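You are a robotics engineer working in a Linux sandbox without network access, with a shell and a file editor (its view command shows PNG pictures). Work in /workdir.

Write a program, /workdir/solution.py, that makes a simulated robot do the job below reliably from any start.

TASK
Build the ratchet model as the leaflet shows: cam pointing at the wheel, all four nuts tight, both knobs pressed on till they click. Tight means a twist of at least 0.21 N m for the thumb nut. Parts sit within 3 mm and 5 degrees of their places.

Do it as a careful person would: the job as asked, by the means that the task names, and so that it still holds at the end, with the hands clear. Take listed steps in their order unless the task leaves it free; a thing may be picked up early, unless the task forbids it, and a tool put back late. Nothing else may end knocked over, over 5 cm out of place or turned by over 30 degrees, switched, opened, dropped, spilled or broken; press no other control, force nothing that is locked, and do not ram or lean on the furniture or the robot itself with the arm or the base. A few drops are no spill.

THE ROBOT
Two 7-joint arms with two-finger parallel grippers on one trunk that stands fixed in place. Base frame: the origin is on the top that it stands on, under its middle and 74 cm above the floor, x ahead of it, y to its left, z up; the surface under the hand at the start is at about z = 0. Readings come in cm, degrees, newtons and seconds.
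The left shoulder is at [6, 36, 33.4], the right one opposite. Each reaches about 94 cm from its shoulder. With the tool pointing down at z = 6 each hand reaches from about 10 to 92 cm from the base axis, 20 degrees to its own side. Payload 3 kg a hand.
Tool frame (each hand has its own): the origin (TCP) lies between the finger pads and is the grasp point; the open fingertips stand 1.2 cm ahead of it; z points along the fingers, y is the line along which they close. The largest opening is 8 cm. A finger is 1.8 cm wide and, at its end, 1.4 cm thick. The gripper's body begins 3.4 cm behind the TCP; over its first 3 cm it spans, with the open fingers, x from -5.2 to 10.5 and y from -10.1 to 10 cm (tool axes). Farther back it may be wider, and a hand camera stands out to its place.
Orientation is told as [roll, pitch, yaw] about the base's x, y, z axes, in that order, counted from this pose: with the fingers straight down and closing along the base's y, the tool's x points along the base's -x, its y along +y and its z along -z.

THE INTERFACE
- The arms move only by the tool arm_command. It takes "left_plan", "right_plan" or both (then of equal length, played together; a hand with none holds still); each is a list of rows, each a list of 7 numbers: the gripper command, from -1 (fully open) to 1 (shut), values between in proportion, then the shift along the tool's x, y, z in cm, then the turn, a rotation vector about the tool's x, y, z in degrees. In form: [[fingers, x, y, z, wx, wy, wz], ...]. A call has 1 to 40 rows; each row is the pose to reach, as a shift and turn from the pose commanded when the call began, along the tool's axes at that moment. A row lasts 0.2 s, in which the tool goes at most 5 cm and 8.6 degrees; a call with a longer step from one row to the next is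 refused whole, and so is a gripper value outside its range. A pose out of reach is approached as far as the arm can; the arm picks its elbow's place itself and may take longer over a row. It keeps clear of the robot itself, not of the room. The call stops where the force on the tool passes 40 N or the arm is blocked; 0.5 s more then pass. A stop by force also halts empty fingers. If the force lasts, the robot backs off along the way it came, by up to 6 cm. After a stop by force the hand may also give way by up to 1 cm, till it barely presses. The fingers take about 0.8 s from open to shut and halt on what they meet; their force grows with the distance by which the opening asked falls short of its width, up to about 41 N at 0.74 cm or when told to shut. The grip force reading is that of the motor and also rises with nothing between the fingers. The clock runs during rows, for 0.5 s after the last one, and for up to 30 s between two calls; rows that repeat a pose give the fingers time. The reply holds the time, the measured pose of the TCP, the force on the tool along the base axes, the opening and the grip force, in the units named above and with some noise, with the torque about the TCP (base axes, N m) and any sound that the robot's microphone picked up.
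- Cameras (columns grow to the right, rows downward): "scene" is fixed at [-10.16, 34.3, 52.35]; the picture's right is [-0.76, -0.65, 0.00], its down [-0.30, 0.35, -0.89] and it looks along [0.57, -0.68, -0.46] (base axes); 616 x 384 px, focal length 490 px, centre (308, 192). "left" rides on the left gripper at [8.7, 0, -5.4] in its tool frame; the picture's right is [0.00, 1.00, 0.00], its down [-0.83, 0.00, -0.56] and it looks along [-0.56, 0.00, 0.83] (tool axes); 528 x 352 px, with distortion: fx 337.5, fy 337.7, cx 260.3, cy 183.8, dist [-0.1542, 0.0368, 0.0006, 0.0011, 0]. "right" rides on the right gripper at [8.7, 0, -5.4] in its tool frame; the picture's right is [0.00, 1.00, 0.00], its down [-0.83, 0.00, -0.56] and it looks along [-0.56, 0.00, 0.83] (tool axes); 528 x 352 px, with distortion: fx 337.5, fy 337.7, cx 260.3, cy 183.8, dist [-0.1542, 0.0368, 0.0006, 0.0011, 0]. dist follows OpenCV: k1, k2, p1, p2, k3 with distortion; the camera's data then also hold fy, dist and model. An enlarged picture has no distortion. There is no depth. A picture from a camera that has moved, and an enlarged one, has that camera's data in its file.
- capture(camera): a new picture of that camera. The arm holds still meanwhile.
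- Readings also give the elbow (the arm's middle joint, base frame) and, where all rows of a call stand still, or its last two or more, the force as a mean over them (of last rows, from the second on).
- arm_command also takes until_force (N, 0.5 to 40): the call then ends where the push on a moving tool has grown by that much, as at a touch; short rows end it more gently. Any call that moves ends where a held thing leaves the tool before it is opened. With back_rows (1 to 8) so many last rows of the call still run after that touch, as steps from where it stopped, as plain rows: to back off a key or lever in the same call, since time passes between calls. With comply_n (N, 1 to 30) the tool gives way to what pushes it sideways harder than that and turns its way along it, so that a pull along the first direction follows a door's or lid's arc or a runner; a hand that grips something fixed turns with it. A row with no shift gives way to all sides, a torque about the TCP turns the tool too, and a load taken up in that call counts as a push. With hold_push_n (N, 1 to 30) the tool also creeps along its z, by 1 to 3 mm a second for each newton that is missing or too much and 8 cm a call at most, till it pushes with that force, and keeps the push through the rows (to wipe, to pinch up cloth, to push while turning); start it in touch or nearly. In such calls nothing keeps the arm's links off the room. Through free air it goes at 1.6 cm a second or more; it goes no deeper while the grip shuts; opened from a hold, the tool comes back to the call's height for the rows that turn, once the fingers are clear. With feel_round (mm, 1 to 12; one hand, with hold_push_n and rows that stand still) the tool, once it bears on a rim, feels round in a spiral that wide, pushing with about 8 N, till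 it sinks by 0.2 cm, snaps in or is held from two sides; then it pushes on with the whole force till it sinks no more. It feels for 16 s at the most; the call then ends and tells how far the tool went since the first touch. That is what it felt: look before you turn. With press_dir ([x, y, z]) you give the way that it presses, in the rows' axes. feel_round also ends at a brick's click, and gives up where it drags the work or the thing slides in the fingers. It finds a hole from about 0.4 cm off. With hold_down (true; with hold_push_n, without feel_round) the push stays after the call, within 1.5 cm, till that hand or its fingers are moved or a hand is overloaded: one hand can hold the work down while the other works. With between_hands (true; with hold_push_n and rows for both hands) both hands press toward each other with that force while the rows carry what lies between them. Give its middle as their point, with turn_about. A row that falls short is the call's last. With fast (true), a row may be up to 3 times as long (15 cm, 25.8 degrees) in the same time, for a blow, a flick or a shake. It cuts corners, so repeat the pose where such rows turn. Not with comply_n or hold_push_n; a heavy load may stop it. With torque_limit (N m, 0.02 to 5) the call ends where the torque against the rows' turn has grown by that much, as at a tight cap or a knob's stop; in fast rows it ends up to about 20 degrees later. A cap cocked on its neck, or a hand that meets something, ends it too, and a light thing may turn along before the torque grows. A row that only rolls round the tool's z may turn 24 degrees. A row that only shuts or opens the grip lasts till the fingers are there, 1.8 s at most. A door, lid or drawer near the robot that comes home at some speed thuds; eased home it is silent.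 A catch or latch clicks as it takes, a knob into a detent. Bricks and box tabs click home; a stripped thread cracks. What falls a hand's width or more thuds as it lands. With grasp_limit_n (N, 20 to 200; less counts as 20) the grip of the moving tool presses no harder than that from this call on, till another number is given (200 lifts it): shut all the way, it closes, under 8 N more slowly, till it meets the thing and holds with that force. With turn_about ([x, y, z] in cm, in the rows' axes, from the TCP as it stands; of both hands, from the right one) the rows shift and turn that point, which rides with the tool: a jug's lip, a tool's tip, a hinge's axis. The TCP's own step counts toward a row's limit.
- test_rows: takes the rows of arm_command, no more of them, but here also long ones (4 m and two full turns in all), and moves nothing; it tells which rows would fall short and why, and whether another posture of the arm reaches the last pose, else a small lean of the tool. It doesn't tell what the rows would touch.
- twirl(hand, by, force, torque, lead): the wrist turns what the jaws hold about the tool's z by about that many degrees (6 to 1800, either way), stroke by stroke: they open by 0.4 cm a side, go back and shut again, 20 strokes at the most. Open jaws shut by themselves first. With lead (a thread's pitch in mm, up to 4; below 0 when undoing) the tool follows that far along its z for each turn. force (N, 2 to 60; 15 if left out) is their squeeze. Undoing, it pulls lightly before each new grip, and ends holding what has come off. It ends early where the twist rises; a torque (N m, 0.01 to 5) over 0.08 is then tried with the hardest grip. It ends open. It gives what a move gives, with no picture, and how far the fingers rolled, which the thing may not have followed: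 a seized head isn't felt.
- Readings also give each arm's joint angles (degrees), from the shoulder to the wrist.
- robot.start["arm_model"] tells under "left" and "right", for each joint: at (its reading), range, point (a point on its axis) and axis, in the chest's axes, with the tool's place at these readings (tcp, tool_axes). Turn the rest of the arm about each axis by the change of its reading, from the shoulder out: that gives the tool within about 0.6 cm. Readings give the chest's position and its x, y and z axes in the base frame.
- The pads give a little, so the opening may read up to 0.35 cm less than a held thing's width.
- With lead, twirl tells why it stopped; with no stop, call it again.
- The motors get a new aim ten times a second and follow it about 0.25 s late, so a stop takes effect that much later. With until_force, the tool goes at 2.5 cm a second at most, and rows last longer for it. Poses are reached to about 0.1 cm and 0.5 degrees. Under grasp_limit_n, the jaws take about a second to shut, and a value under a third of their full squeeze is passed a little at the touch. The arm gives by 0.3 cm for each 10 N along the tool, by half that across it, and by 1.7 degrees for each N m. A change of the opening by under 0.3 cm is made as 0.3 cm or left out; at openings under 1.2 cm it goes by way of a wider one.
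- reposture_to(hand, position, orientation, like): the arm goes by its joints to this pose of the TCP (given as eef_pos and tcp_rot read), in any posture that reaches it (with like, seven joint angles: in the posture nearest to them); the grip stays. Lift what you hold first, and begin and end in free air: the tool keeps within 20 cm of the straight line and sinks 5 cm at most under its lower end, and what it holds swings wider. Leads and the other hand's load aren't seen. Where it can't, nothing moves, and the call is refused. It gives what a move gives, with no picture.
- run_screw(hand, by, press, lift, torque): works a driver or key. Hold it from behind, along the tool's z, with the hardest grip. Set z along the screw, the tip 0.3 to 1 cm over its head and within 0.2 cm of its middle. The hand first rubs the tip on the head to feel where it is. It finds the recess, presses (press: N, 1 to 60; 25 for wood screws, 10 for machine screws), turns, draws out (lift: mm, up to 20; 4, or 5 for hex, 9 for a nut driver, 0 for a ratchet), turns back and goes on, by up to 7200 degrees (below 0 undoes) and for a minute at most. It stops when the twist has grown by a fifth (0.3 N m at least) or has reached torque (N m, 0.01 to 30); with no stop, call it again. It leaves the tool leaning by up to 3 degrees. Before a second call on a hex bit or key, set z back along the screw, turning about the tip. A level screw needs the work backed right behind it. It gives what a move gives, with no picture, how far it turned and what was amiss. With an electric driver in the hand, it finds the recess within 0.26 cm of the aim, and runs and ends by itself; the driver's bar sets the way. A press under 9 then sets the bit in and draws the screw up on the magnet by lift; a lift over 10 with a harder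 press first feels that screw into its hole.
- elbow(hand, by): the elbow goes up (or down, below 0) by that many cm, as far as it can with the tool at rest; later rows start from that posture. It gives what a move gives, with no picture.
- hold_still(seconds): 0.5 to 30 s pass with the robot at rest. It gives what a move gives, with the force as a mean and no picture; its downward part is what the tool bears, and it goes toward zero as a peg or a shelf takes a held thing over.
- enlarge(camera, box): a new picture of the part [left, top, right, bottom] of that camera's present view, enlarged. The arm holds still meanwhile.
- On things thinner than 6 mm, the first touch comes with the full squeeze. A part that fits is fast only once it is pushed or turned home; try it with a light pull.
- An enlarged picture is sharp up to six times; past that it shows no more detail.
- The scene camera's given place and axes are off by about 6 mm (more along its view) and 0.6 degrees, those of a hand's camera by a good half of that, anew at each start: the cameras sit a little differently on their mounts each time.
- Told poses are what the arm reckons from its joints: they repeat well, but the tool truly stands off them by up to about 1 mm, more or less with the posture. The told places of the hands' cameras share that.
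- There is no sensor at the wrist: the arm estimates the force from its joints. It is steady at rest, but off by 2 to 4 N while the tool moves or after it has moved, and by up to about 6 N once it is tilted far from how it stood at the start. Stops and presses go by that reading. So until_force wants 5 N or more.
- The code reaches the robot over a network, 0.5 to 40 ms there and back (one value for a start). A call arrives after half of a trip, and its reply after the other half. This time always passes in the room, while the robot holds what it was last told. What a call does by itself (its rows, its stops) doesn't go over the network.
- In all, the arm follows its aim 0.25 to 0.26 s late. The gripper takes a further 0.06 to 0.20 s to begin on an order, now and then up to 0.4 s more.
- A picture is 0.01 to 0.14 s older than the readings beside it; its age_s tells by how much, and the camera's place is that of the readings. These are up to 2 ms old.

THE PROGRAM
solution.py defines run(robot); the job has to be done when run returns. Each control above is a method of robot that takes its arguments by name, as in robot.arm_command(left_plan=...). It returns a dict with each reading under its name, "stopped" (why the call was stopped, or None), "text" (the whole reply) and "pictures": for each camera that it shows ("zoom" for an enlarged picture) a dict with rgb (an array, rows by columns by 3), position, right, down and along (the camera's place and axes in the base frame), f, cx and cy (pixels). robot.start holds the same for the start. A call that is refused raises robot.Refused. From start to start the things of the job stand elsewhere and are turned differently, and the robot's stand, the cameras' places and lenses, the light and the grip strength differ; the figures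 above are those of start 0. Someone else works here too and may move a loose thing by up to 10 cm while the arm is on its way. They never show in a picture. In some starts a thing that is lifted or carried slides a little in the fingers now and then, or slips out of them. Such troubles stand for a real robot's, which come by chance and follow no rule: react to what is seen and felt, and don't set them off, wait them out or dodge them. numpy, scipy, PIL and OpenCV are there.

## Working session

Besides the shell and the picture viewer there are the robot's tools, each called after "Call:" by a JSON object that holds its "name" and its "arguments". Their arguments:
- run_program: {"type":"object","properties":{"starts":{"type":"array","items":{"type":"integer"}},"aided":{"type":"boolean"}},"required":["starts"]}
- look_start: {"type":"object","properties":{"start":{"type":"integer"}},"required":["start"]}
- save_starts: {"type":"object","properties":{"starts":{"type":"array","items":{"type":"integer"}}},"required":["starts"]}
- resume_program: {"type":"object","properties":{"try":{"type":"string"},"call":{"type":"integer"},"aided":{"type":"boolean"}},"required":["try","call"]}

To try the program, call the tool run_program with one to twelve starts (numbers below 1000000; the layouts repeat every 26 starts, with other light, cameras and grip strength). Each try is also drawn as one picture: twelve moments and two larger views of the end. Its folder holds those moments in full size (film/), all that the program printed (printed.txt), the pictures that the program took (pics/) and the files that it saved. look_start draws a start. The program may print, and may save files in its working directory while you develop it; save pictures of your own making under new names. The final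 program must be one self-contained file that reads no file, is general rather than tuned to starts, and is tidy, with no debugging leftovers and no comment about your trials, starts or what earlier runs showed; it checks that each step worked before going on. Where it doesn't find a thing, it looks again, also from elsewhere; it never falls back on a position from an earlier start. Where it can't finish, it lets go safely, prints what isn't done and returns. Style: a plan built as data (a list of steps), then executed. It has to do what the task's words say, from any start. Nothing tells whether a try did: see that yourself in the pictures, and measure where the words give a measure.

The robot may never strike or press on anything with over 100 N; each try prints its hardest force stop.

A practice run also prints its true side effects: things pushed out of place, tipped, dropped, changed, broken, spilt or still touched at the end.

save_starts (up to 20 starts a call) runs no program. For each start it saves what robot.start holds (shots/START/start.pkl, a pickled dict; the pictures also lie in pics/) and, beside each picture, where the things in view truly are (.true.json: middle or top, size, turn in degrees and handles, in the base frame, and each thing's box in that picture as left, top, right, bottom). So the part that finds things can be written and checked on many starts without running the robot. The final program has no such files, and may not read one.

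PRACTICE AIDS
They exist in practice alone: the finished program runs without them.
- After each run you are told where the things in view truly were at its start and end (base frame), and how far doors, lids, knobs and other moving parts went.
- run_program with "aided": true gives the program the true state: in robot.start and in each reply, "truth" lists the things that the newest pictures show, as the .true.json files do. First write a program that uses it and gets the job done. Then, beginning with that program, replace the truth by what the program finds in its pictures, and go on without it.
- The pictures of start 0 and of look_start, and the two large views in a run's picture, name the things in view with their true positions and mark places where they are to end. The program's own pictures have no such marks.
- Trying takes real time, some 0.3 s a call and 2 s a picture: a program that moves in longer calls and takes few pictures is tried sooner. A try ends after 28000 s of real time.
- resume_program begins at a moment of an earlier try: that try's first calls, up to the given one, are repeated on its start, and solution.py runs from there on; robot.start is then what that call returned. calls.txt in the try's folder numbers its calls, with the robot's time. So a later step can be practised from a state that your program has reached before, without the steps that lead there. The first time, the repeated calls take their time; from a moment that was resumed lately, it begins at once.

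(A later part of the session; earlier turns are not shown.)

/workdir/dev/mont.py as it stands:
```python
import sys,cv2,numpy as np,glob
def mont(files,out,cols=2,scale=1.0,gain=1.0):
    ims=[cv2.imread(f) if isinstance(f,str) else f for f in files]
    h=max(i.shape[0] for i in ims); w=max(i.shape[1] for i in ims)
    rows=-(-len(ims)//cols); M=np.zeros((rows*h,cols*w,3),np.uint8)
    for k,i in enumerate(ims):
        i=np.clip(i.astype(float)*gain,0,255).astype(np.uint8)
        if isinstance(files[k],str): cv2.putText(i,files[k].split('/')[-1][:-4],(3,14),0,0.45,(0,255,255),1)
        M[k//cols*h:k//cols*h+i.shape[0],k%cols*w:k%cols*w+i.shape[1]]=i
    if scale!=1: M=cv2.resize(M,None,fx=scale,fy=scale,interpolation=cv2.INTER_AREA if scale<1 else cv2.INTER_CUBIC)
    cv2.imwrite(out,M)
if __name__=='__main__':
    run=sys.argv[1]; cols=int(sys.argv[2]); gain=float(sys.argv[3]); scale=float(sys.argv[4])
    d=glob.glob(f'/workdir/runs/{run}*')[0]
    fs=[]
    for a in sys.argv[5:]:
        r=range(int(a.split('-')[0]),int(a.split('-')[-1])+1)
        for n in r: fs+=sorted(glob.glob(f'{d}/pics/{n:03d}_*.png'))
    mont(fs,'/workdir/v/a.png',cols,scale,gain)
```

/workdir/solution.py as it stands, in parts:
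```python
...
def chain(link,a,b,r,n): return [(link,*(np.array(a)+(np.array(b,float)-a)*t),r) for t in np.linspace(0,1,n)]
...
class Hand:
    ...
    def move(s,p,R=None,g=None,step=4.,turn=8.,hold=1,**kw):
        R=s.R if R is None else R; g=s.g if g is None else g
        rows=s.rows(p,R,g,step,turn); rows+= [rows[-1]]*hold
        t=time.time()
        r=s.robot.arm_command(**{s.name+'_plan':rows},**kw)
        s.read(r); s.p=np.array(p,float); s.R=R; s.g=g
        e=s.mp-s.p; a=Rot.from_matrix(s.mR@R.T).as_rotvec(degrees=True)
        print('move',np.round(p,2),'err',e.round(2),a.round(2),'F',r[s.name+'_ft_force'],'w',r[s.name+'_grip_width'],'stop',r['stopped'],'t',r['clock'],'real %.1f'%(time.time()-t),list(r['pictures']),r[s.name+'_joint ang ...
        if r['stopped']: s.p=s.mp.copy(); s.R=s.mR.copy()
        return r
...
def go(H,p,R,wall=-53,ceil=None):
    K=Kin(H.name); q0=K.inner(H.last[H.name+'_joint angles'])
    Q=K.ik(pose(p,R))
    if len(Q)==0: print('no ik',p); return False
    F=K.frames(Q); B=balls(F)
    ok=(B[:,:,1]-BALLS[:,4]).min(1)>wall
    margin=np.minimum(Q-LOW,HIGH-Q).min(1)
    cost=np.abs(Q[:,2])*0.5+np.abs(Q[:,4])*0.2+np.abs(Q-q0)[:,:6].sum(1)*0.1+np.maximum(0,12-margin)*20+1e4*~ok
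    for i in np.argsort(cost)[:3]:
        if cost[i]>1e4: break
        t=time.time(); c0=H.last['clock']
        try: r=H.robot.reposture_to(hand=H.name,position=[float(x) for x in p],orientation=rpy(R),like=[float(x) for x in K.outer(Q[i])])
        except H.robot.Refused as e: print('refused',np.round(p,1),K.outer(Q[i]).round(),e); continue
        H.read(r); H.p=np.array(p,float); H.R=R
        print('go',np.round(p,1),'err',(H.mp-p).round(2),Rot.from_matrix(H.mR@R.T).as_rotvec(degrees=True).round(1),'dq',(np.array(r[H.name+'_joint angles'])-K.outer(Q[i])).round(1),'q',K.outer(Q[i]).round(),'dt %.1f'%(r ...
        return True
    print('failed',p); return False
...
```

```bash
mkdir -p /workdir/src && cd /workdir && cat > src/1_basics.py <<'E'
"""Build the ratchet model as its leaflet shows.

The hand cameras survey the table and measure every part against its drawing; the arms move on paths
checked against what was seen.  The job itself is the list PLAN near the end of the file.
Lengths are in cm, angles in degrees, forces in N; a pose is a 4 x 4 matrix in the base frame.
"""
import itertools
from dataclasses import dataclass, field

import cv2
import numpy as np
from scipy import ndimage
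from scipy.spatial.transform import Rotation


class Trouble(Exception):
    """Something did not go as planned; the step may be tried again."""


# ---------------------------------------------------------------- poses

def pose(place=(0, 0, 0), axes=np.eye(3)):
    result = np.eye(4)
    result[:3, :3], result[:3, 3] = axes, place
    return result


def turn(axis, degrees):
    return Rotation.from_euler(axis, degrees, degrees=True).as_matrix()


def upright(x, y, z=0.0, yaw=0.0):
    return pose((x, y, z), turn("z", yaw))


def screw(vector):
    """The pose made of a shift and a rotation vector."""
    return pose(vector[:3], Rotation.from_rotvec(vector[3:], degrees=True).as_matrix())


def unscrew(frame):
    return np.r_[frame[:3, 3], Rotation.from_matrix(frame[:3, :3]).as_rotvec(degrees=True)]


def raised(frame, height):
    return pose((0, 0, height)) @ frame


def carry(frame, points):
    return np.asarray(points) @ frame[:3, :3].T + frame[:3, 3]


def yaw_of(frame):
    return np.degrees(np.arctan2(frame[1, 0], frame[0, 0]))


def tilt_of(frame):
    return np.degrees(np.arccos(np.clip(frame[2, 2], -1, 1)))


def wrapped(degrees):
    return (degrees + 180) % 360 - 180


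def length(vectors):
    return np.linalg.norm(vectors, axis=-1)


def apart(a, b):
    """How far two poses lie from each other on the table."""
    return length(a[:2, 3] - b[:2, 3])


inverse = np.linalg.inv
FINGERS_DOWN = np.diag([-1.0, 1.0, -1.0])
E
cat > src/2_parts.py <<'E'


# ---------------------------------------------------------------- the drawings of the parts

@dataclass(frozen=True, eq=False)
class Prism:
    """An upright convex prism.  With low == high it is a flat figure, such as the rim of a bore."""
    outline: np.ndarray
    low: float
    high: float
    radius: float = 0.0    # of a cylinder
    shade: int = 0         # +1: lighter than its surroundings, -1: darker, 0: either
    drawn: bool = True     # whether its edges are looked for in pictures


def disc(radius, low, high, x=0.0, y=0.0, **looks):
    angles = np.linspace(0, 2 * np.pi, 20, endpoint=False)
    return Prism(np.c_[x + radius * np.cos(angles), y + radius * np.sin(angles)], low, high, radius, **looks)


def brick(half_x, half_y, low, high, x=0.0, y=0.0, **looks):
    return Prism(np.array([(1, 1), (-1, 1), (-1, -1), (1, -1)]) * (half_x, half_y) + (x, y), low, high, **looks)


def plate(corners, low, high, **looks):
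    return Prism(cv2.convexHull(np.float32(corners))[:, 0].astype(float), low, high, **looks)


def bore(radius, height, x=0.0, y=0.0):
    return disc(radius, height, height, x, y, shade=-1)


@dataclass(frozen=True, eq=False)
class Kind:
    """A kind of part, drawn upright with the origin under its main axis."""
    name: str
    colour: str
    prisms: tuple
    width: float = 0.0      # between the fingers
    tips: float = 0.0       # height of the fingertips over the part's underside
    closing: tuple = ()     # yaws of the tool over the part, best first; none for a round part
    count: int = 1

    @property
    def height(self):
        return max(prism.high for prism in self.prisms)

    @property
    def reach(self):
        return max(length(prism.outline).max() for prism in self.prisms)


FACE = 1.5
MAIN_POST, CAM_PIN = (-3.8, 0.0), (3.0, 0.0)
PAWL_PINS = [(4.8, 3.0), (4.8, -3.0)]
BLOCK_PINS = [(x, y) for y in (5.2, -5.2) for x in (1.0, 2.6)]
STUDS = [(9.0, 6.0), (9.0, -6.0), (-9.0, -6.0), (-9.0, 6.0)]


def pawl(name, colour, side):
    lever = [(-0.6, 0.8), (-0.6, -0.8), (-5.0, 0.57), (-5.0, -0.57), (-5.35, 0.15 * side)]
    return Kind(name, colour, (disc(1.0, 0, 2.2), plate(lever, 0, 2.2), bore(0.53, 2.2)), 2.0, 0.7, (0, 180))


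BASE = Kind("base", "cream", (
    brick(10.5, 7.5, 0, FACE, drawn=False), brick(10.1, 7.1, FACE, FACE, shade=1),
    disc(0.6, FACE, FACE + 2.8, *MAIN_POST, drawn=False), disc(0.4, FACE, FACE + 1.5, *CAM_PIN, drawn=False),
    *(disc(0.4, FACE, FACE + 1.9, *pin, drawn=False) for pin in PAWL_PINS),
    *(disc(0.3, FACE, FACE + 1.5, *pin, drawn=False) for pin in BLOCK_PINS),
    *(disc(0.4, FACE, FACE + 5.7, *stud, drawn=False) for stud in STUDS)))
BUSH = Kind("bush", "bronze", (disc(1.3, 0, 1.0), bore(0.63, 0.88)), 2.6, 0.3)
WHEEL = Kind("wheel", "steel", (disc(4.1, 0, 1.2), disc(1.3, 1.2, 2.6), disc(0.8, 2.6, 5.0)), 1.6, 3.0)
GREEN_PAWL, RED_PAWL = pawl("green pawl", "green", 1), pawl("red pawl", "red", -1)
CAM = Kind("cam", "yellow", (
    disc(1.3, 0, 2.1), plate([(-0.4, 1.2), (-0.4, -1.2), (-2.4, 0.3), (-2.4, -0.3)], 0, 1.6), disc(0.6, 2.1, 5.8)),
    1.2, 3.2, tuple(range(0, 360, 15)))
BLOCK = Kind("spring block", "black", (
    brick(1.5, 0.7, 0, 2.2), brick(0.45, 0.38, 0.65, 1.55, y=-1.07, drawn=False),
    bore(0.42, 2.2, x=0.8), bore(0.42, 2.2, x=-0.8)), 3.0, 1.45, (90, 270), count=2)
SPACER = Kind("spacer", "steel", (disc(0.9, 0, 3.8), bore(0.44, 3.7)), 1.8, 2.0, count=4)
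COVER = Kind("cover", "purple", (
    brick(10.3, 7.3, 0, 0.3, drawn=False), brick(0.5, 2.5, 0.3, 2.3),
    disc(1.1, 0.3, 0.3, *MAIN_POST), disc(0.88, 0.3, 0.3, *CAM_PIN), *(disc(0.65, 0.3, 0.3, *stud) for stud in STUDS)),
    1.0, 0.7, (90, 270))
NUT = Kind("thumb nut", "bronze", (disc(1.37, 0, 1.5), bore(0.42, 1.45)), 2.8, 0.35, count=4)
YELLOW_KNOB = Kind("yellow knob", "yellow", (disc(1.3, 0, 2.2),), 2.6, 0.6)
PURPLE_KNOB = Kind("purple knob", "purple", (disc(2.0, 0, 3.2),), 4.0, 1.2)
KINDS = (BASE, BUSH, WHEEL, GREEN_PAWL, RED_PAWL, CAM, BLOCK, SPACER, COVER, NUT, YELLOW_KNOB, PURPLE_KNOB)


@dataclass(eq=False)
class Thing:
    kind: Kind
    frame: np.ndarray
    seat: np.ndarray = None    # once built in: its pose on the base
E
cat > src/3_room.py <<'E'


# ---------------------------------------------------------------- what the arms must keep clear of

CORNER, CELL, CELLS = np.array([-10.0, -100.0]), 0.25, (360, 600)    # the map of the table
TALLEST = 28.0      # nothing on the table is taken to be higher
WALL_TRIM = 2.2     # room left for rails and ledges on a wall


def balls_along(start, end, radius, count):
    return [(*point, radius) for point in np.linspace(start, end, count)]


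MAST = np.array([(-0.3, -0.6, 0.5, 5.8)] + balls_along((-7, -0.8, 9.8), (7, -0.8, 9.8), 3.2, 6)
                + balls_along((-0.4, -0.6, 5), (-16, 0, 79), 2.3, 26))


def cell_of(points):
    return (np.asarray(points)[..., :2] - CORNER) / CELL


def at_cells(grid, points):
    cells = np.clip(np.rint(cell_of(points)).astype(int), 0, np.array(CELLS) - 1)
    return grid[cells[..., 0], cells[..., 1]]


def grown(grid, by):
    size = 2 * int(round(by / CELL)) + 1
    return cv2.dilate(grid, cv2.getStructuringElement(cv2.MORPH_ELLIPSE, (size, size)))


def outline_mask(thing, prism):
    """The cells of the map over which one prism of a thing stands, and the height of its top."""
    corners = carry(thing.frame, [(*xy, z) for xy in prism.outline for z in (prism.low, prism.high)])
    hull = cv2.convexHull(np.int32(cell_of(corners)[:, ::-1] * 16))
    return cv2.fillConvexPoly(np.zeros(CELLS, np.uint8), hull, 1, shift=4), corners[:, 2].max()


class Room:
    """Walls, the fixed things on the table and the parts, as far as they have been seen."""

    def __init__(self):
        self.walls = []    # (unit normal towards the robot, offset)
        self.fixtures = np.full(CELLS, TALLEST, np.float32)
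        self.things = []
        self.update()

    def heights(self, without=()):
        grid = self.fixtures.copy()
        for thing in self.things:
            for prism in thing.kind.prisms if thing not in without else ():
                if prism.high > prism.low:
                    mask, top = outline_mask(thing, prism)
                    grid = np.maximum(grid, mask * np.float32(top))
        return grid

    def update(self, without=()):
        """Work out, in cubes of 1 cm, how far every point is from what stands on the table."""
        coarse = grown(self.heights(without), 0.5)[::4, ::4]
        self.distances = ndimage.distance_transform_edt(np.arange(45) > coarse[..., None] + 0.4)

    def to_table(self, points):
        index = np.concatenate([points[..., :2] - CORNER, points[..., 2:]], -1)
        inside = ndimage.map_coordinates(self.distances, np.moveaxis(index, -1, 0), order=1, mode="nearest")
        return inside + np.maximum(points[..., 2] - 44, 0) + np.minimum(points[..., 2], 0)

    def to_walls(self, points):
        return np.min([points[..., :2] @ normal - offset for normal, offset in self.walls], axis=0)
E
cat > src/4_arm.py <<'E'


# ---------------------------------------------------------------- the arms

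LINKS = [(0, 33.3, 0), (0, 0, -90), (0, 31.6, 90), (8.25, 0, 90), (-8.25, 38.4, -90), (0, 0, 90), (8.8, 0, 90)]
JOINT_LOW = np.array([-164.0, -99.0, -164.0, -174.0, -164.0, 1.0, -164.0])
JOINT_HIGH = np.array([164.0, 99.0, 164.0, -6.0, 164.0, 213.0, 164.0])
JOINT_WEIGHT = np.array([1.0, 1.0, 0.8, 0.8, 0.5, 0.5, 0.25])
HAND = 8
LINK_BALLS = {    # balls that cover each link, in its own frame
    0: [(0, 0, 3, 7.5), (-7, 3, 3, 7.5), (-7, -3, 3, 7.5), (0, 0, 10, 6.2), (-6, 0, 8, 7)],
    1: balls_along((0, 0, -17), (0, -3, -6), 6.0, 3),
    2: balls_along((0, 0, -7), (0, 0, 7), 6.2, 3) + balls_along((0, -7, 4), (0, -19, 0), 6.0, 3),
    3: balls_along((0, 0, -10), (4, 3, -4), 5.8, 3),
    4: balls_along((0, 0, -6.5), (0, 0, 6.5), 5.9, 3) + balls_along((-4, 4, 3), (-8.25, 10, 0), 5.8, 2),
    5: balls_along((0, 0, -24), (0, 3, -19), 5.8, 2) + balls_along((0, 7, -15), (0, 9, -5), 3.6, 4)
    + balls_along((0, 8, 0), (0, 0, 0), 5.2, 3),
    6: balls_along((8.8, 3.5, 0), (8.8, -1, 0), 5.0, 2),
    7: [(0, 0, 7, 4.7), (4.5, 4.5, 8.3, 3)],
    HAND: balls_along((0, -7.5, -6.6), (0, 7.5, -6.6), 3.5, 6) + balls_along((0, -4.8, -0.5), (0, 4.8, -0.5), 1.8, 3)
    + [(8.7, 0, -6.2, 2.5), (5, 0, -8.5, 2), (-3.8, 0, -6.4, 2.2)]}
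BALL_LINK = np.array([link for link, balls in LINK_BALLS.items() for _ in balls])
BALLS = np.array([ball for balls in LINK_BALLS.values() for ball in balls], float)
OPEN = 8.0
FINGERTIP = 1.2
TRAVEL_GAP = 2.5


def link_step(index, angle):
    offset, rise, twist = LINKS[index]
    ca, sa = round(np.cos(np.radians(twist))), round(np.sin(np.radians(twist)))
    c, s = np.cos(np.radians(angle)), np.sin(np.radians(angle))
    step = np.zeros(np.shape(angle) + (4, 4))
    step[..., 0, 0], step[..., 0, 1], step[..., 0, 3], step[..., 3, 3] = c, -s, offset, 1
    step[..., 1, 0], step[..., 1, 1], step[..., 1, 2], step[..., 1, 3] = s * ca, c * ca, -sa, -sa * rise
    step[..., 2, 0], step[..., 2, 1], step[..., 2, 2], step[..., 2, 3] = s * sa, c * sa, ca, ca * rise
    return step


def hand_prisms(opening):
    """The fingers, the gripper's body and what is mounted on it, in the tool frame."""
    fingers = [brick(0.9, thick / 2, low, high, y=side * (opening + thick) / 2) for side in (1, -1)
               for thick, low, high in ((1.5, -0.6, FINGERTIP), (2.1, -2.0, -0.6), (2.7, -3.4, -2.0))]
    return fingers + [brick(2.2, 10.2, -10, -3.4), brick(1.3, 1.6, -8.1, -4.7, x=-3.9),
                      brick(1.8, 1.8, -8.0, -4.6, x=8.7)]


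def hand_points(opening):
    """Points all over the faces of the hand that look towards the work."""
    points = []
    for prism in hand_prisms(opening):
        xs, ys = (np.linspace(a, b, int((b - a) / 0.7) + 2) for a, b in zip(prism.outline[2], prism.outline[0]))
        points += itertools.product(xs, ys, [prism.high])
        points += itertools.product(xs[[0, -1]], ys[::2], [prism.low, (prism.low + prism.high) / 2])
    return np.array(points)


class Chain:
    """The kinematics of one arm.  Joint angles are counted as the links' table counts them."""

    def __init__(self, side):
        right = side == "right"
        self.signs = np.array([1, 1, 1, -1, 1, -1, 1] if right else [-1, 1, -1, -1, -1, -1, -1], float)
        self.zeros = np.array([0, 0, 0, 0, 0, 180, 45 if right else -45], float)
        self.foot = pose((6, -36 if right else 36, 0.1))
        self.flange = upright(0, 0, 20.7, 135 if right else -135)

    def frames(self, joints):
        frames = [np.broadcast_to(self.foot, joints.shape[:-1] + (4, 4))]
        for index in range(7):
            frames.append(frames[-1] @ link_step(index, joints[..., index]))
        return np.stack(frames + [frames[-1] @ self.flange], -3)

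    def tool(self, joints):
        return self.frames(joints)[..., HAND, :, :]

    def balls(self, joints, links=BALL_LINK, balls=BALLS):
        frames = np.take(self.frames(joints), links, -3)
        return (frames[..., :3, :3] @ balls[:, :3, None])[..., 0] + frames[..., :3, 3]

    def postures(self, tool):
        """All postures that reach a pose, sampled along the last joint."""
        q7 = np.arange(-162, 163, 3.0)
        wrist = inverse(self.foot) @ tool @ inverse(self.flange) @ inverse(link_step(6, q7))
        sx, sy, sz = (inverse(wrist) @ [0, 0, LINKS[0][1], 1])[:, :3].T
        jog, upper, fore = LINKS[3][0], LINKS[2][1], LINKS[4][1]
        a, b = np.hypot(jog, upper), np.hypot(jog, fore)
        with np.errstate(invalid="ignore"):
            q4 = (np.arccos((a * a + b * b - sx * sx - sy * sy - sz * sz) / (2 * a * b))
                  - np.pi - np.arctan(jog / upper) - np.arctan(jog / fore))
            across = jog - jog * np.cos(q4) - upper * np.sin(q4)
            spread = np.arccos((jog * np.sin(q4) - upper * np.cos(q4) - fore) / np.hypot(sx, sy))
        found = []
        for bend, flip in itertools.product((1, -1), repeat=2):
            q6 = np.arctan2(sx, sy) + bend * spread
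            q5 = np.arctan2(sz / across, (np.cos(q6) * sx - np.sin(q6) * sy) / across)
            middle = np.degrees([q4, q5, q6])
            middle[2] = (middle[2] + 70) % 360 - 70
            forearm = link_step(3, middle[0]) @ link_step(4, middle[1]) @ link_step(5, middle[2])
            axes = flip * wrist[:, :3, :3] @ forearm[:, :3, :3].transpose(0, 2, 1)
            shoulder = np.degrees([np.arctan2(axes[:, 1, 2], axes[:, 0, 2]),
                                   flip * np.arccos(np.clip(flip * axes[:, 2, 2], -1, 1)),
                                   np.arctan2(axes[:, 2, 1], -axes[:, 2, 0])])
            found.append(np.vstack([shoulder, middle, q7]).T)
        found = np.vstack(found)
        return found[joint_margin(found) >= 0]

    def follow(self, joints, goal):
        """The postures through which the arm passes when its tool goes straight to a pose."""
        start = self.tool(joints)
        way = unscrew(inverse(start) @ goal)
        count = int(max(length(way[:3]) / 1.0, length(way[3:]) / 4)) + 1
        path = [joints]
        for share in list(np.arange(1, count + 1) / count) + [1]:
            frames = self.frames(path[-1])
            now, aim, axes = frames[HAND], start @ screw(way * share), frames[1:HAND, :3, 2]
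            jacobian = np.c_[np.cross(axes, now[:3, 3] - frames[1:HAND, :3, 3]), axes].T
            error = np.r_[aim[:3, 3] - now[:3, 3], Rotation.from_matrix(aim[:3, :3] @ now[:3, :3].T).as_rotvec()]
            path.append(path[-1] + np.degrees(np.linalg.lstsq(jacobian, error, rcond=None)[0]))
        path = np.array(path)
        smooth = np.abs(np.diff(path, axis=0)).max() < 9 and np.abs(path[-1] - path[-2]).max() < 1
        return path if smooth and joint_margin(path).min() > min(1, joint_margin(joints)) - 0.01 else None


def joint_margin(joints):
    return np.minimum(joints - JOINT_LOW, JOINT_HIGH - joints).min(-1)


def ball_gaps(centres, radii, others, other_radii):
    """The least gap between two sets of balls, for each posture."""
    squares = ((centres ** 2).sum(-1)[..., None] + (others ** 2).sum(-1)[..., None, :]
               - 2 * centres @ np.swapaxes(others, -1, -2))
    return (np.sqrt(np.maximum(squares, 0)) - radii[:, None] - other_radii).min((-1, -2))


class Arm:
    """One arm: where it stands, where it may go, and its moves."""

    def __init__(self, robot, side, room):
        self.robot, self.side, self.room, self.chain = robot, side, room, Chain(side)
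        self.rest = np.array([0, -45, 0, -95, 0, 60, 45.0] if side == "right" else [75, -25, 0, -110, 0, 85, 0.0])
        self.other = None
        self.load, self.grip = None, None    # the thing in the fingers and its pose in the tool frame
        self.fingers = -1.0
        self.random = np.random.default_rng(0)
        self.read(robot.start)

    def read(self, reply):
        def reading(name):
            return np.array(reply[f"{self.side}_{name}"], float)
        self.tool = pose(reading("eef_pos"), turn("xyz", reading("tcp_rot")) @ FINGERS_DOWN)
        self.joints = reading("joint angles") * self.chain.signs + self.chain.zeros
        self.width, self.force = float(reading("grip_width")), reading("ft_force")
        if self.load:
            self.load.frame = self.tool @ self.grip
        return reply

    def gap(self, joints, working=False, other=None):
        """The least room round the arm in each posture.  At work, the hand may come near the table."""
        links, balls = BALL_LINK, BALLS
        if self.load and not working:
            extra = np.array([(*carry(self.grip, (*xy, prism.low + 0.5)), 1.0) for prism in self.load.kind.prisms
                              for xy in prism.outline[::len(prism.outline) // 4]])
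            links, balls = np.r_[links, [HAND] * len(extra)], np.vstack([balls, extra])
        centres, radii = self.chain.balls(joints, links, balls), balls[:, 3]
        height_on_link = np.where(links == 2, -balls[:, 1], 0)
        moving = (links > 2) | (height_on_link > 10)
        exposed = moving & ((links < HAND) | (not working))
        outer = (links > 5) | ((links == 5) & (balls[:, 2] > -10))
        other_balls = self.other.chain.balls(self.other.joints if other is None else other)

        def between(these, those):
            return ball_gaps(centres[..., these, :], radii[these], centres[..., those, :], radii[those])
        return np.min([
            (self.room.to_table(centres[..., exposed, :]) - radii[exposed]).min(-1),
            (self.room.to_walls(centres[..., exposed, :]) - radii[exposed]).min(-1) - WALL_TRIM,
            ball_gaps(centres[..., moving, :], radii[moving], MAST[:, :3], MAST[:, 3]),
            ball_gaps(centres[..., moving, :], radii[moving], other_balls, BALLS[:, 3]) - 1,
            between(outer, links < 3), between(links == HAND, (links > 2) & (links < 6)) + 1.5], axis=0)

    def awkwardness(self, joints, gaps):
        """Low for postures that are plain, roomy, away from the joints' ends and near the present one."""
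        return (0.05 * np.abs(joints - self.joints) @ JOINT_WEIGHT + 0.1 * np.abs(joints[..., 2])
                + 0.05 * np.abs(joints[..., 4]) + 2 * np.maximum(10 - joint_margin(joints), 0)
                + np.maximum(joints[..., 3] + 45, 0) + 8 * np.maximum(4 - gaps, 0))

    def route(self, goal):
        """A free path of straight legs in joint space: direct, or by two trees grown towards each other."""
        ends = np.array([self.joints, goal])
        end_gaps = self.gap(ends) - 0.3

        def span(a, b):
            return length((a - b) * JOINT_WEIGHT)

        def free(a, b):
            steps = np.linspace(a, b, int(span(a, b) / 2) + 2)
            needed = np.minimum(TRAVEL_GAP, (end_gaps + 0.05 * span(steps[:, None], ends)).min(1))
            return (self.gap(steps) >= needed).all()

        if free(*ends):
            return [goal]
        trees = [[[ends[0]]], [[ends[1]]]]    # each tree is the list of its paths from the root
        for attempt in range(1500):
            tree, other = trees[attempt % 2], trees[1 - attempt % 2]
            share = self.random.random()
            aim = share * ends[0] + (1 - share) * ends[1] + self.random.normal(0, 20 + attempt / 10, 7)
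            aim = np.clip(aim, JOINT_LOW + 5, JOINT_HIGH - 5)
            near = min(tree, key=lambda path: span(path[-1], aim))
            aim = near[-1] + (aim - near[-1]) * min(1, self.random.uniform(10, 60) / span(aim, near[-1]))
            if not free(near[-1], aim):
                continue
            tree.append(near + [aim])
            facing = min(other, key=lambda path: span(path[-1], aim))
            if free(aim, facing[-1]):
                path = (tree[-1] + facing[::-1])[::-1 if attempt % 2 else 1]
                legs = [0]
                while legs[-1] < len(path) - 1:
                    legs.append(next((k for k in range(len(path) - 1, legs[-1] + 1, -1)
                                      if free(path[legs[-1]], path[k])), legs[-1] + 1))
                return [path[k] for k in legs[1:]]
        raise Trouble("no free path")

    def pieces(self, start, end):
        """Cut a leg into pieces on each of which the tool stays near a straight line."""
        places = self.chain.tool(np.linspace(start, end, 9))[:, :3, 3]
        bulge = length(places - np.linspace(places[0], places[-1], 9)).max()
        if bulge < 12 and places[:, 2].min() > places[[0, -1], 2].min() - 3:
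            return [end]
        middle = (start + end) / 2
        return self.pieces(start, middle) + self.pieces(middle, end)

    def travel(self, goal):
        """Go through free air to a posture."""
        if np.abs(goal - self.joints).max() < 1:
            return
        legs = [self.joints] + self.route(goal)
        for joints in [piece for leg in zip(legs, legs[1:]) for piece in self.pieces(*leg)]:
            tool = self.chain.tool(joints)
            angles = Rotation.from_matrix(tool[:3, :3] @ FINGERS_DOWN).as_euler("xyz", degrees=True)
            like = (joints - self.chain.zeros) * self.chain.signs
            reply = self.call("reposture_to", hand=self.side, position=tool[:3, 3].tolist(),
                              orientation=angles.tolist(), like=like.tolist())
            if reply["stopped"]:
                raise Trouble(f"the {self.side} arm was stopped on its way: {reply['stopped']}")

    def call(self, control, **arguments):
        try:
            return self.read(getattr(self.robot, control)(**arguments))
        except self.robot.Refused as refusal:
            raise Trouble(f"{control} was refused: {refusal}") from refusal

    def move(self, goal, step=2.5, **guards):
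        """Take the tool straight to a pose, at so many cm a row."""
        way = unscrew(inverse(self.tool) @ goal)
        count = int(np.clip(max(length(way[:3]) / step, length(way[3:]) / 7) + 1, 1, 39))
        rows = [[self.fingers, *(way * min(row / count, 1)).tolist()] for row in range(1, count + 2)]
        return self.call("arm_command", **{f"{self.side}_plan": rows}, **guards)

    def set_fingers(self, opening, **guards):
        self.fingers = float(1 - 2 * np.clip(opening / OPEN, 0, 1))
        return self.call("arm_command", **{f"{self.side}_plan": [[self.fingers] + [0.0] * 6] * 2}, **guards)

    def settle(self):
        return self.call("hold_still", seconds=0.5)
E
cat > dev/build.py <<'E'
import sys,glob
# usage: build.py [extra tail file]; without: the final program
src=''.join(open(f).read() for f in sorted(glob.glob('/workdir/src/[0-9]*.py')))
open('/workdir/dev/lib.py','w').write(src)
for t in sys.argv[1:]: src+='\n\n'+open(t).read()
open('/workdir/solution.py','w').write(src)
E
python3 dev/build.py; cat > dev/t.py <<'E'
import sys,time,pickle; sys.path.insert(0,'dev')
from lib import *
np.set_printoptions(precision=2,suppress=True,linewidth=160)
class R: pass
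for s in (0,8,24,21):
    r=R(); r.start=pickle.load(open(f'shots/{s}/start.pkl','rb'))
    t=time.time(); room=Room(); print('room',time.time()-t)
    A=Arm(r,'right',room); B=Arm(r,'left',room); A.other,B.other=B,A
    room.walls=[(np.array([0,1.]),-90),(np.array([-1.,0]),-72)]
    for a in (A,B):
        print(unscrew(inverse(a.tool)@a.chain.tool(a.joints)),a.gap(a.joints),a.gap(a.rest),a.chain.tool(a.rest)[:3,3])
        t=time.time(); Q=a.chain.postures(a.tool); t1=time.time(); g=a.gap(Q); print(len(Q),np.abs(a.chain.tool(Q)-a.tool).max(),t1-t,time.time()-t1)
        t=time.time(); p=a.chain.follow(a.joints,raised(a.tool,10)); print(time.time()-t,p[-1]-p[0])
        t=time.time(); print(len(a.route(a.rest)),time.time()-t)
E
python3 dev/t.py
```

```text
room 0.06224346160888672
[ 0.01 -0.01  0.01  0.06  0.04 -0.02] 2.240216203438533 7.078106275970584 [ 25.86 -36.    73.72]
67 2.842170943040401e-14 0.0008299350738525391 0.003214120864868164
0.0034935474395751953 [ -0.29  -2.35  -0.7   13.39  -0.64 -15.79   0.1 ]
1 0.003084897994995117
[-0.   -0.06  0.04  0.06  0.04 -0.  ] -1.8 7.595500442184329 [16.47 75.08 56.39]
41 7.105427357601002e-14 0.0008985996246337891 0.002040863037109375
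0.0029091835021972656 [  0.04  -4.12  -0.17   8.86  -0.39 -12.96   0.31]
2 0.04337143898010254
room 0.04716944694519043
[ 0.01  0.   -0.03 -0.05 -0.04  0.05] 3.4603539406590187 7.078106275970584 [ 25.86 -36.    73.72]
61 3.907985046680551e-14 0.0007603168487548828 0.002670764923095703
0.002805948257446289 [  2.08   4.1    2.98  15.93   3.1  -11.77   0.01]
1 0.002189159393310547
[-0.01 -0.03 -0.08 -0.02 -0.12  0.04] -1.8 7.595500442184329 [16.47 75.08 56.39]
40 4.263256414560601e-14 0.0006763935089111328 0.0018665790557861328
0.0026412010192871094 [  1.25  -5.07  -3.48   7.99  -5.09 -11.49   3.22]
2 0.041436195373535156
room 0.036826133728027344
[ 0.03 -0.01 -0.03  0.01  0.05 -0.04] -1.8 7.078106275970584 [ 25.86 -36.    73.72]
65 3.552713678800501e-14 0.0007326602935791016 0.0026798248291015625
0.0027387142181396484 [ -0.06  -6.85  -0.58  10.33  -0.29 -17.13   0.01]
1 0.0021576881408691406
[-0.01 -0.01  0.01  0.01 -0.01 -0.03] -1.8 7.595500442184329 [16.47 75.08 56.39]
36 5.684341886080802e-14 0.0006496906280517578 0.0017209053039550781
0.0027952194213867188 [ -0.44  -3.5   -1.73   9.87  -2.81 -12.55   2.11]
2 0.041069746017456055
room 0.03808164596557617
[-0.03  0.02 -0.02  0.01 -0.01 -0.03] -0.3126585625247631 7.078106275970584 [ 25.86 -36.    73.72]
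65 2.4868995751603507e-14 0.0007262229919433594 0.0028917789459228516
0.003028392791748047 [  1.45  -3.93   4.43  12.31   4.18 -16.14  -0.58]
1 0.0023598670959472656
[-0.04  0.01  0.03 -0.01  0.02  0.02] -1.8 7.595500442184329 [16.47 75.08 56.39]
41 3.552713678800501e-14 0.0006902217864990234 0.0018863677978515625
0.002722024917602539 [  0.03  -4.47  -0.21   8.31  -0.46 -12.74   0.26]
2 0.04237842559814453
```

```bash
cd /workdir && df -h . | tail -1 && du -sh runs && cat > src/5_views.py <<'E'


# ---------------------------------------------------------------- the hand cameras

LENS = pose((8.66, 0, -5.35), np.array([[0, 1, 0], [-0.8268, 0, -0.5625], [-0.5625, 0, 0.8268]]).T)


class View:
    """An undistorted picture and the place it was taken from."""

    def __init__(self, picture, camera):
        arm = camera.arm
        self.camera, self.tool, self.opening = camera, arm.tool, arm.width
        self.joints, self.other_joints = arm.joints, arm.other.joints
        self.rgb = np.asarray(picture["rgb"])
        self.size = np.array(self.rgb.shape[1::-1])
        self.focal, self.middle = picture["f"], np.array([picture["cx"], picture["cy"]]) - 0.5

    @property
    def frame(self):
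        return self.tool @ LENS @ screw(self.camera.mount)

    def project(self, points, frame=None):
        local = carry(inverse(self.frame if frame is None else frame), points)
        return local[..., :2] / np.maximum(local[..., 2:], 0.1) * self.focal + self.middle

    def on_level(self, pixels, height):
        frame, pixels = self.frame, np.asarray(pixels, float)
        rays = np.concatenate([(pixels - self.middle) / self.focal, np.ones_like(pixels[..., :1])], -1) @ frame[:3, :3].T
        return frame[:3, 3] + rays * (height - frame[2, 3]) / rays[..., 2:]

    def holds(self, pixels, border=0):
        return ((pixels >= border) & (pixels <= self.size - 1 - border)).all(-1)


class Camera:
    """The camera on one hand, with the error of its mounting as far as it has been measured."""

    def __init__(self, arm):
        self.arm, self.mount, self.calibrated = arm, np.zeros(6), False
        self.data = arm.robot.start["pictures"][arm.side]
        self.size = np.array(self.data["rgb"].shape[1::-1])

    def cut(self, box):
        reply = self.arm.robot.enlarge(camera=self.arm.side, box=[int(edge) for edge in box])
        return View(reply["pictures"]["zoom"], self)

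    def wide(self):
        return self.cut([0, 0, *self.size])

    def close(self, point, radius):
        """An enlargement that shows a ball of that radius round a point."""
        local = carry(inverse(self.arm.tool @ LENS @ screw(self.mount)), point)
        ray, depth = local[:2] / max(local[2], 1), max(local[2], 1)
        k1, k2 = self.data.get("dist", [0, 0])[:2]
        spread = min(ray @ ray, 1)
        middle = (self.data["cx"], self.data["cy"]) + self.data["f"] * ray * (1 + k1 * spread + k2 * spread ** 2)
        half = self.size * np.clip(self.data["f"] * radius / depth / self.size[1], 1 / 12, 1 / 2)
        middle = np.clip(middle, half, self.size - half)
        return self.cut(np.r_[middle - half, middle + half])

    def aim(self, eye, target, rolls=range(0, 360, 15)):
        """Take the camera to a place from which it looks at a point."""
        along = np.subtract(target, eye) / length(np.subtract(target, eye))
        level = Rotation.align_vectors([along], [(0, 0, -1)])[0].as_matrix() @ FINGERS_DOWN
        tools = [pose(eye, level @ turn("z", roll)) @ inverse(LENS) for roll in rolls]
        joints = np.vstack([self.arm.chain.postures(tool) for tool in tools])
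        gaps = self.arm.gap(joints) if len(joints) else np.zeros(0)
        joints, gaps = joints[gaps > TRAVEL_GAP], gaps[gaps > TRAVEL_GAP]
        trouble = Trouble("no posture gives that view")
        for best in np.argsort(self.arm.awkwardness(joints, gaps))[:60:20]:
            try:
                self.arm.travel(joints[best])
                return self.arm.settle()
            except Trouble as refusal:
                trouble = refusal
        raise trouble
E
cat > dev/tail_survey.py <<'E'
import pickle,time
def pack(v):
    return dict(png=cv2.imencode('.png',v.rgb)[1],tool=v.tool,opening=v.opening,joints=v.joints,other=v.other_joints,focal=v.focal,middle=v.middle,side=v.camera.arm.side,mount=v.camera.mount.copy())
SURVEY=[((34,-8,52),(34,-8,0)),((36,14,50),(36,16,0)),((24,-6,46),(14,-2,0)),((32,-36,52),(36,-48,0)),((26,-42,48),(16,-64,0)),((50,-40,50),(56,-60,0))]
def run(robot):
    room=Room(); R=Arm(robot,'right',room); L=Arm(robot,'left',room); R.other,L.other=L,R
    C=Camera(R); log=[]
    balls=np.vstack([a.chain.balls(a.joints) for a in (R,L)]); rad=np.tile(BALLS[:,3],2)
    room.walls=[(np.array([0,1.]),min(-52,(balls[:,1]-rad).min()-WALL_TRIM-1)),(np.array([-1.,0]),-max(72,(balls[:,0]+rad).max()+WALL_TRIM+1))]
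    for a in (L,R):
        if a.tool[2,3]<34: a.move(raised(a.tool,34-a.tool[2,3]),until_force=15)
        a.travel(a.rest)
    room.walls=[(np.array([0,1.]),-52),(np.array([-1.,0]),-72)]
    for eye,target in SURVEY:
        t=time.time()
        try: r=C.aim(eye,target)
        except Trouble as e: print(eye,e); continue
        vs=[C.wide()]+[C.cut([x,y,x+264,y+176]) for x in (0,264) for y in (0,176)]
        log.append([pack(v) for v in vs])
    print(len(log),r['clock'])
    pickle.dump(log,open('survey.pkl','wb'))
E
python3 dev/build.py dev/tail_survey.py
```

```text
/dev/vda        252G  1.7G   80G   3% /
290M	runs
```

Call:
{"name": "run_program", "arguments": {"starts": [0,5]}}

```text
start 0: the program ran to its end; ended at 40 s after 50 calls; force stops 0; side effects: none; picture: runs/011_start0/film.png
truly, at the start (base frame, cm): ratchet model base middle [33.4, -42.2, 3.7], turned -89.0 degrees; wide bronze bush middle [19.8, -37.3, 0.5], turned -49.0 degrees; toothed ratchet wheel middle [27.8, -16.1, 2.5], turned 102.0 degrees; green model pawl middle [27.2, -77.3, 1.1], turned 55.0 degrees; red model pawl middle [33.8, -71.2, 1.1], turned -111.0 degrees; yellow selector cam middle [12.8, -13.1, 2.9], turned -138.0 degrees; black spring block middle [55.3, -72.3, 1.1], turned 177.0 degrees; black spring block middle [47.4, -42.3, 1.1], turned 41.0 degrees; cover spacer middle [22.4, -54.4, 1.9], turned 57.0 degrees; cover spacer middle [63.8, -71.9, 1.9], turned -97.0 degrees; cover spacer middle [11.2, -66.9, 1.9], turned 141.0 degrees; cover spacer middle [22.0, -73.1, 1.9], turned 87.0 degrees; clear model cover middle [42.5, -17.0, 1.2], turned -90.0 degrees; thumb nut middle [29.7, -57.6, 0.8], turned 49.0 degrees; thumb nut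 middle [42.6, -64.1, 0.8], turned -23.0 degrees; thumb nut middle [33.8, -63.1, 0.8], turned -111.0 degrees
truly, at the end (base frame, cm): ratchet model base middle [33.4, -42.2, 3.7], turned -89.0 degrees; wide bronze bush middle [19.8, -37.3, 0.5], turned -49.0 degrees; toothed ratchet wheel middle [27.8, -16.1, 2.5], turned 102.0 degrees; green model pawl middle [27.2, -77.3, 1.1], turned 55.0 degrees; red model pawl middle [33.8, -71.2, 1.1], turned -111.0 degrees; yellow selector cam middle [12.8, -13.1, 2.9], turned -138.0 degrees; black spring block middle [55.3, -72.3, 1.1], turned 177.0 degrees; black spring block middle [47.4, -42.3, 1.1], turned 41.0 degrees; cover spacer middle [22.4, -54.4, 1.9], turned 57.0 degrees; cover spacer middle [63.8, -71.9, 1.9], turned -97.0 degrees; cover spacer middle [11.2, -66.9, 1.9], turned 141.0 degrees; cover spacer middle [22.0, -73.1, 1.9], turned 87.0 degrees; clear model cover middle [42.5, -17.0, 1.2], turned -90.0 degrees; thumb nut middle [29.7, -57.6, 0.8], turned 49.0 degrees; thumb nut middle [42.6, -64.1, 0.8], turned -23.0 degrees; thumb nut middle [33.8, -63.1, 0.8], turned -111.0 degrees
6 39.4

start 5: the program ran to its end; ended at 36 s after 49 calls; force stops 0; side effects: none; picture: runs/011_start5/film.png
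truly, at the start (base frame, cm): ratchet model base middle [19.7, -15.9, 3.7], turned -173.0 degrees; wide bronze bush middle [8.7, 0.5, 0.5], turned 148.0 degrees; toothed ratchet wheel middle [19.4, 1.4, 2.5], turned 130.0 degrees; green model pawl middle [42.5, -15.9, 1.1], turned 175.0 degrees; red model pawl middle [28.1, -43.1, 1.1], turned 41.0 degrees; yellow selector cam middle [29.6, 4.9, 2.9], turned -69.0 degrees; black spring block middle [47.2, -30.1, 1.1], turned -46.0 degrees; black spring block middle [51.5, -45.1, 1.1], turned 101.0 degrees; cover spacer middle [19.5, -27.4, 1.9], turned -64.0 degrees; cover spacer middle [39.6, -46.7, 1.9], turned 59.0 degrees; cover spacer middle [37.2, -9.5, 1.9], turned -109.0 degrees; cover spacer middle [34.4, -35.6, 1.9], turned -15.0 degrees; clear model cover middle [42.7, 14.7, 1.2], turned -89.0 degrees; thumb nut middle [31.3, -30.8, 0.8], turned 89.0 degrees; thumb nut middle [41.2, -33.1, 0.8], turned 139.0 degrees; thumb nut middle [22.9, -32.8, 0.8], turned -138.0 degrees
truly, at the end (base frame, cm): ratchet model base middle [19.7, -15.9, 3.7], turned -173.0 degrees; wide bronze bush middle [8.7, 0.5, 0.5], turned 148.0 degrees; toothed ratchet wheel middle [19.4, 1.4, 2.5], turned 130.0 degrees; green model pawl middle [42.5, -15.9, 1.1], turned 175.0 degrees; red model pawl middle [28.1, -43.1, 1.1], turned 41.0 degrees; yellow selector cam middle [29.6, 4.9, 2.9], turned -69.0 degrees; black spring block middle [47.2, -30.1, 1.1], turned -46.0 degrees; black spring block middle [51.5, -45.1, 1.1], turned 101.0 degrees; cover spacer middle [19.5, -27.4, 1.9], turned -64.0 degrees; cover spacer middle [39.6, -46.7, 1.9], turned 59.0 degrees; cover spacer middle [37.2, -9.5, 1.9], turned -109.0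 degrees; cover spacer middle [34.4, -35.6, 1.9], turned -15.0 degrees; clear model cover middle [42.7, 14.7, 1.2], turned -89.0 degrees; thumb nut middle [31.3, -30.8, 0.8], turned 89.0 degrees; thumb nut middle [41.2, -33.1, 0.8], turned 139.0 degrees; thumb nut middle [22.9, -32.8, 0.8], turned -138.0 degrees
6 35.6
```

```bash
cd /workdir && cat > dev/off.py <<'E'
import sys,time,pickle,glob,json,re; sys.path.insert(0,'/workdir/dev')
from lib import *
from mont import mont
np.set_printoptions(precision=2,suppress=True,linewidth=170)
class Obj: pass
def world(s):
    r=Obj(); r.start=pickle.load(open(f'/workdir/shots/{s%26}/start.pkl','rb')); r.Refused=RuntimeError
    room=Room(); R=Arm(r,'right',room); L=Arm(r,'left',room); R.other,L.other=L,R
    return room,{'right':Camera(R),'left':Camera(L)}
def unpack(d,cams):
    v=View.__new__(View); v.camera=cams[d['side']]; v.tool=d['tool']; v.opening=d['opening']; v.joints=d['joints']; v.other_joints=d['other']
    v.rgb=cv2.imdecode(d['png'],1); v.size=np.array(v.rgb.shape[1::-1]); v.focal=d['focal']; v.middle=d['middle']
    return v
def survey(s):
    f=sorted(glob.glob(f'/workdir/runs/*_start{s}/survey.pkl'))[-1]
    room,cams=world(s)
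    return room,cams,[[unpack(d,cams) for d in g] for g in pickle.load(open(f,'rb'))]
def bgr(v,gain=1): return np.clip(v.rgb[:,:,::-1]*float(gain),0,255).astype('u1').copy()
E
python3 - <<'E'
import sys; sys.path.insert(0,'/workdir/dev')
from off import *
ims=[]
for s in (0,5):
    room,cams,G=survey(s); ims+=[bgr(g[0]) for g in G]
mont(ims,'/workdir/v/a.png',3)
E
```

```text
(no output)
```

View /workdir/v/a.png

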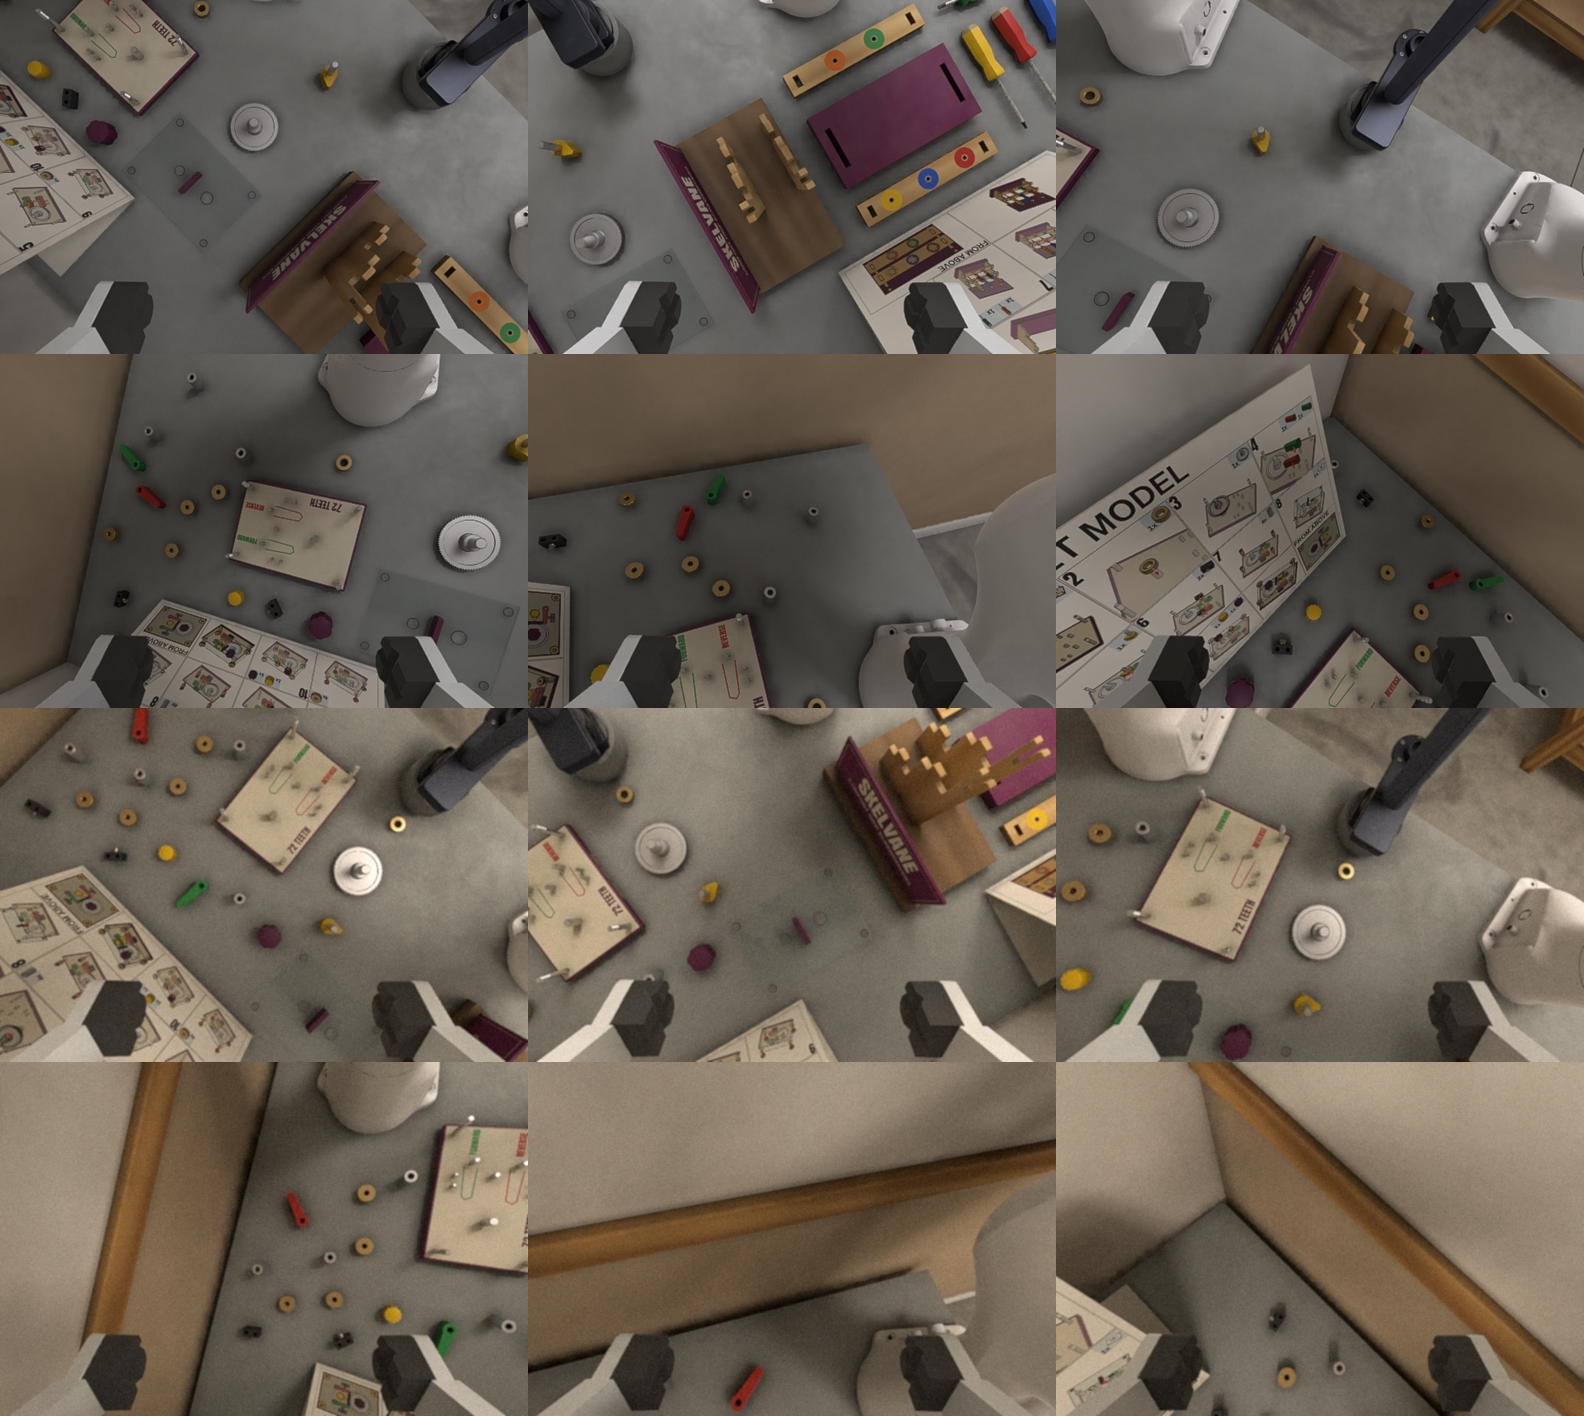

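```bash
cd /workdir && cat > dev/t.py <<'E'
import sys; sys.path.insert(0,'/workdir/dev')
from off import *
cells=np.stack(np.meshgrid(np.arange(CELLS[0]),np.arange(CELLS[1]),indexing='ij'),-1)*CELL+CORNER
P=np.concatenate([cells,np.zeros(CELLS+(1,))],-1)
ims=[]
for s in (0,5):
    room,cams,G=survey(s)
    for k in (0,3,5):
        v=G[k][0]; uv=v.project(P).astype('f4')
        top=cv2.remap(cv2.GaussianBlur(v.rgb.astype('f4'),(0,0),1.0),uv[...,0],uv[...,1],cv2.INTER_LINEAR)
        L=np.log(top+4); a=L[...,0]-L[...,2]; b=L[...,1]-(L[...,0]+L[...,2])/2; ok=v.holds(uv)
        if k==0: a0=np.median(a[ok]); b0=np.median(b[ok]); print(a0,b0)
        g=cv2.GaussianBlur(L.mean(-1),(0,0),0.5); gr=np.hypot(*np.gradient(g))
        im=np.stack([np.clip(gr*2500,0,255),np.clip(np.abs(b-b0)*2500,0,255),np.clip(np.abs(a-a0)*1250,0,255)],-1)*ok[...,None]
        ims+=[np.clip(top[...,::-1]*1.3,0,255)[::-1,::-1].astype('u1').copy(),im[::-1,::-1].astype('u1').copy()]
mont(ims,'/workdir/v/a.png',4,0.75)
E
python3 dev/t.py
```

```text
0.043119907 0.006802082
0.19760513 0.028247833
```

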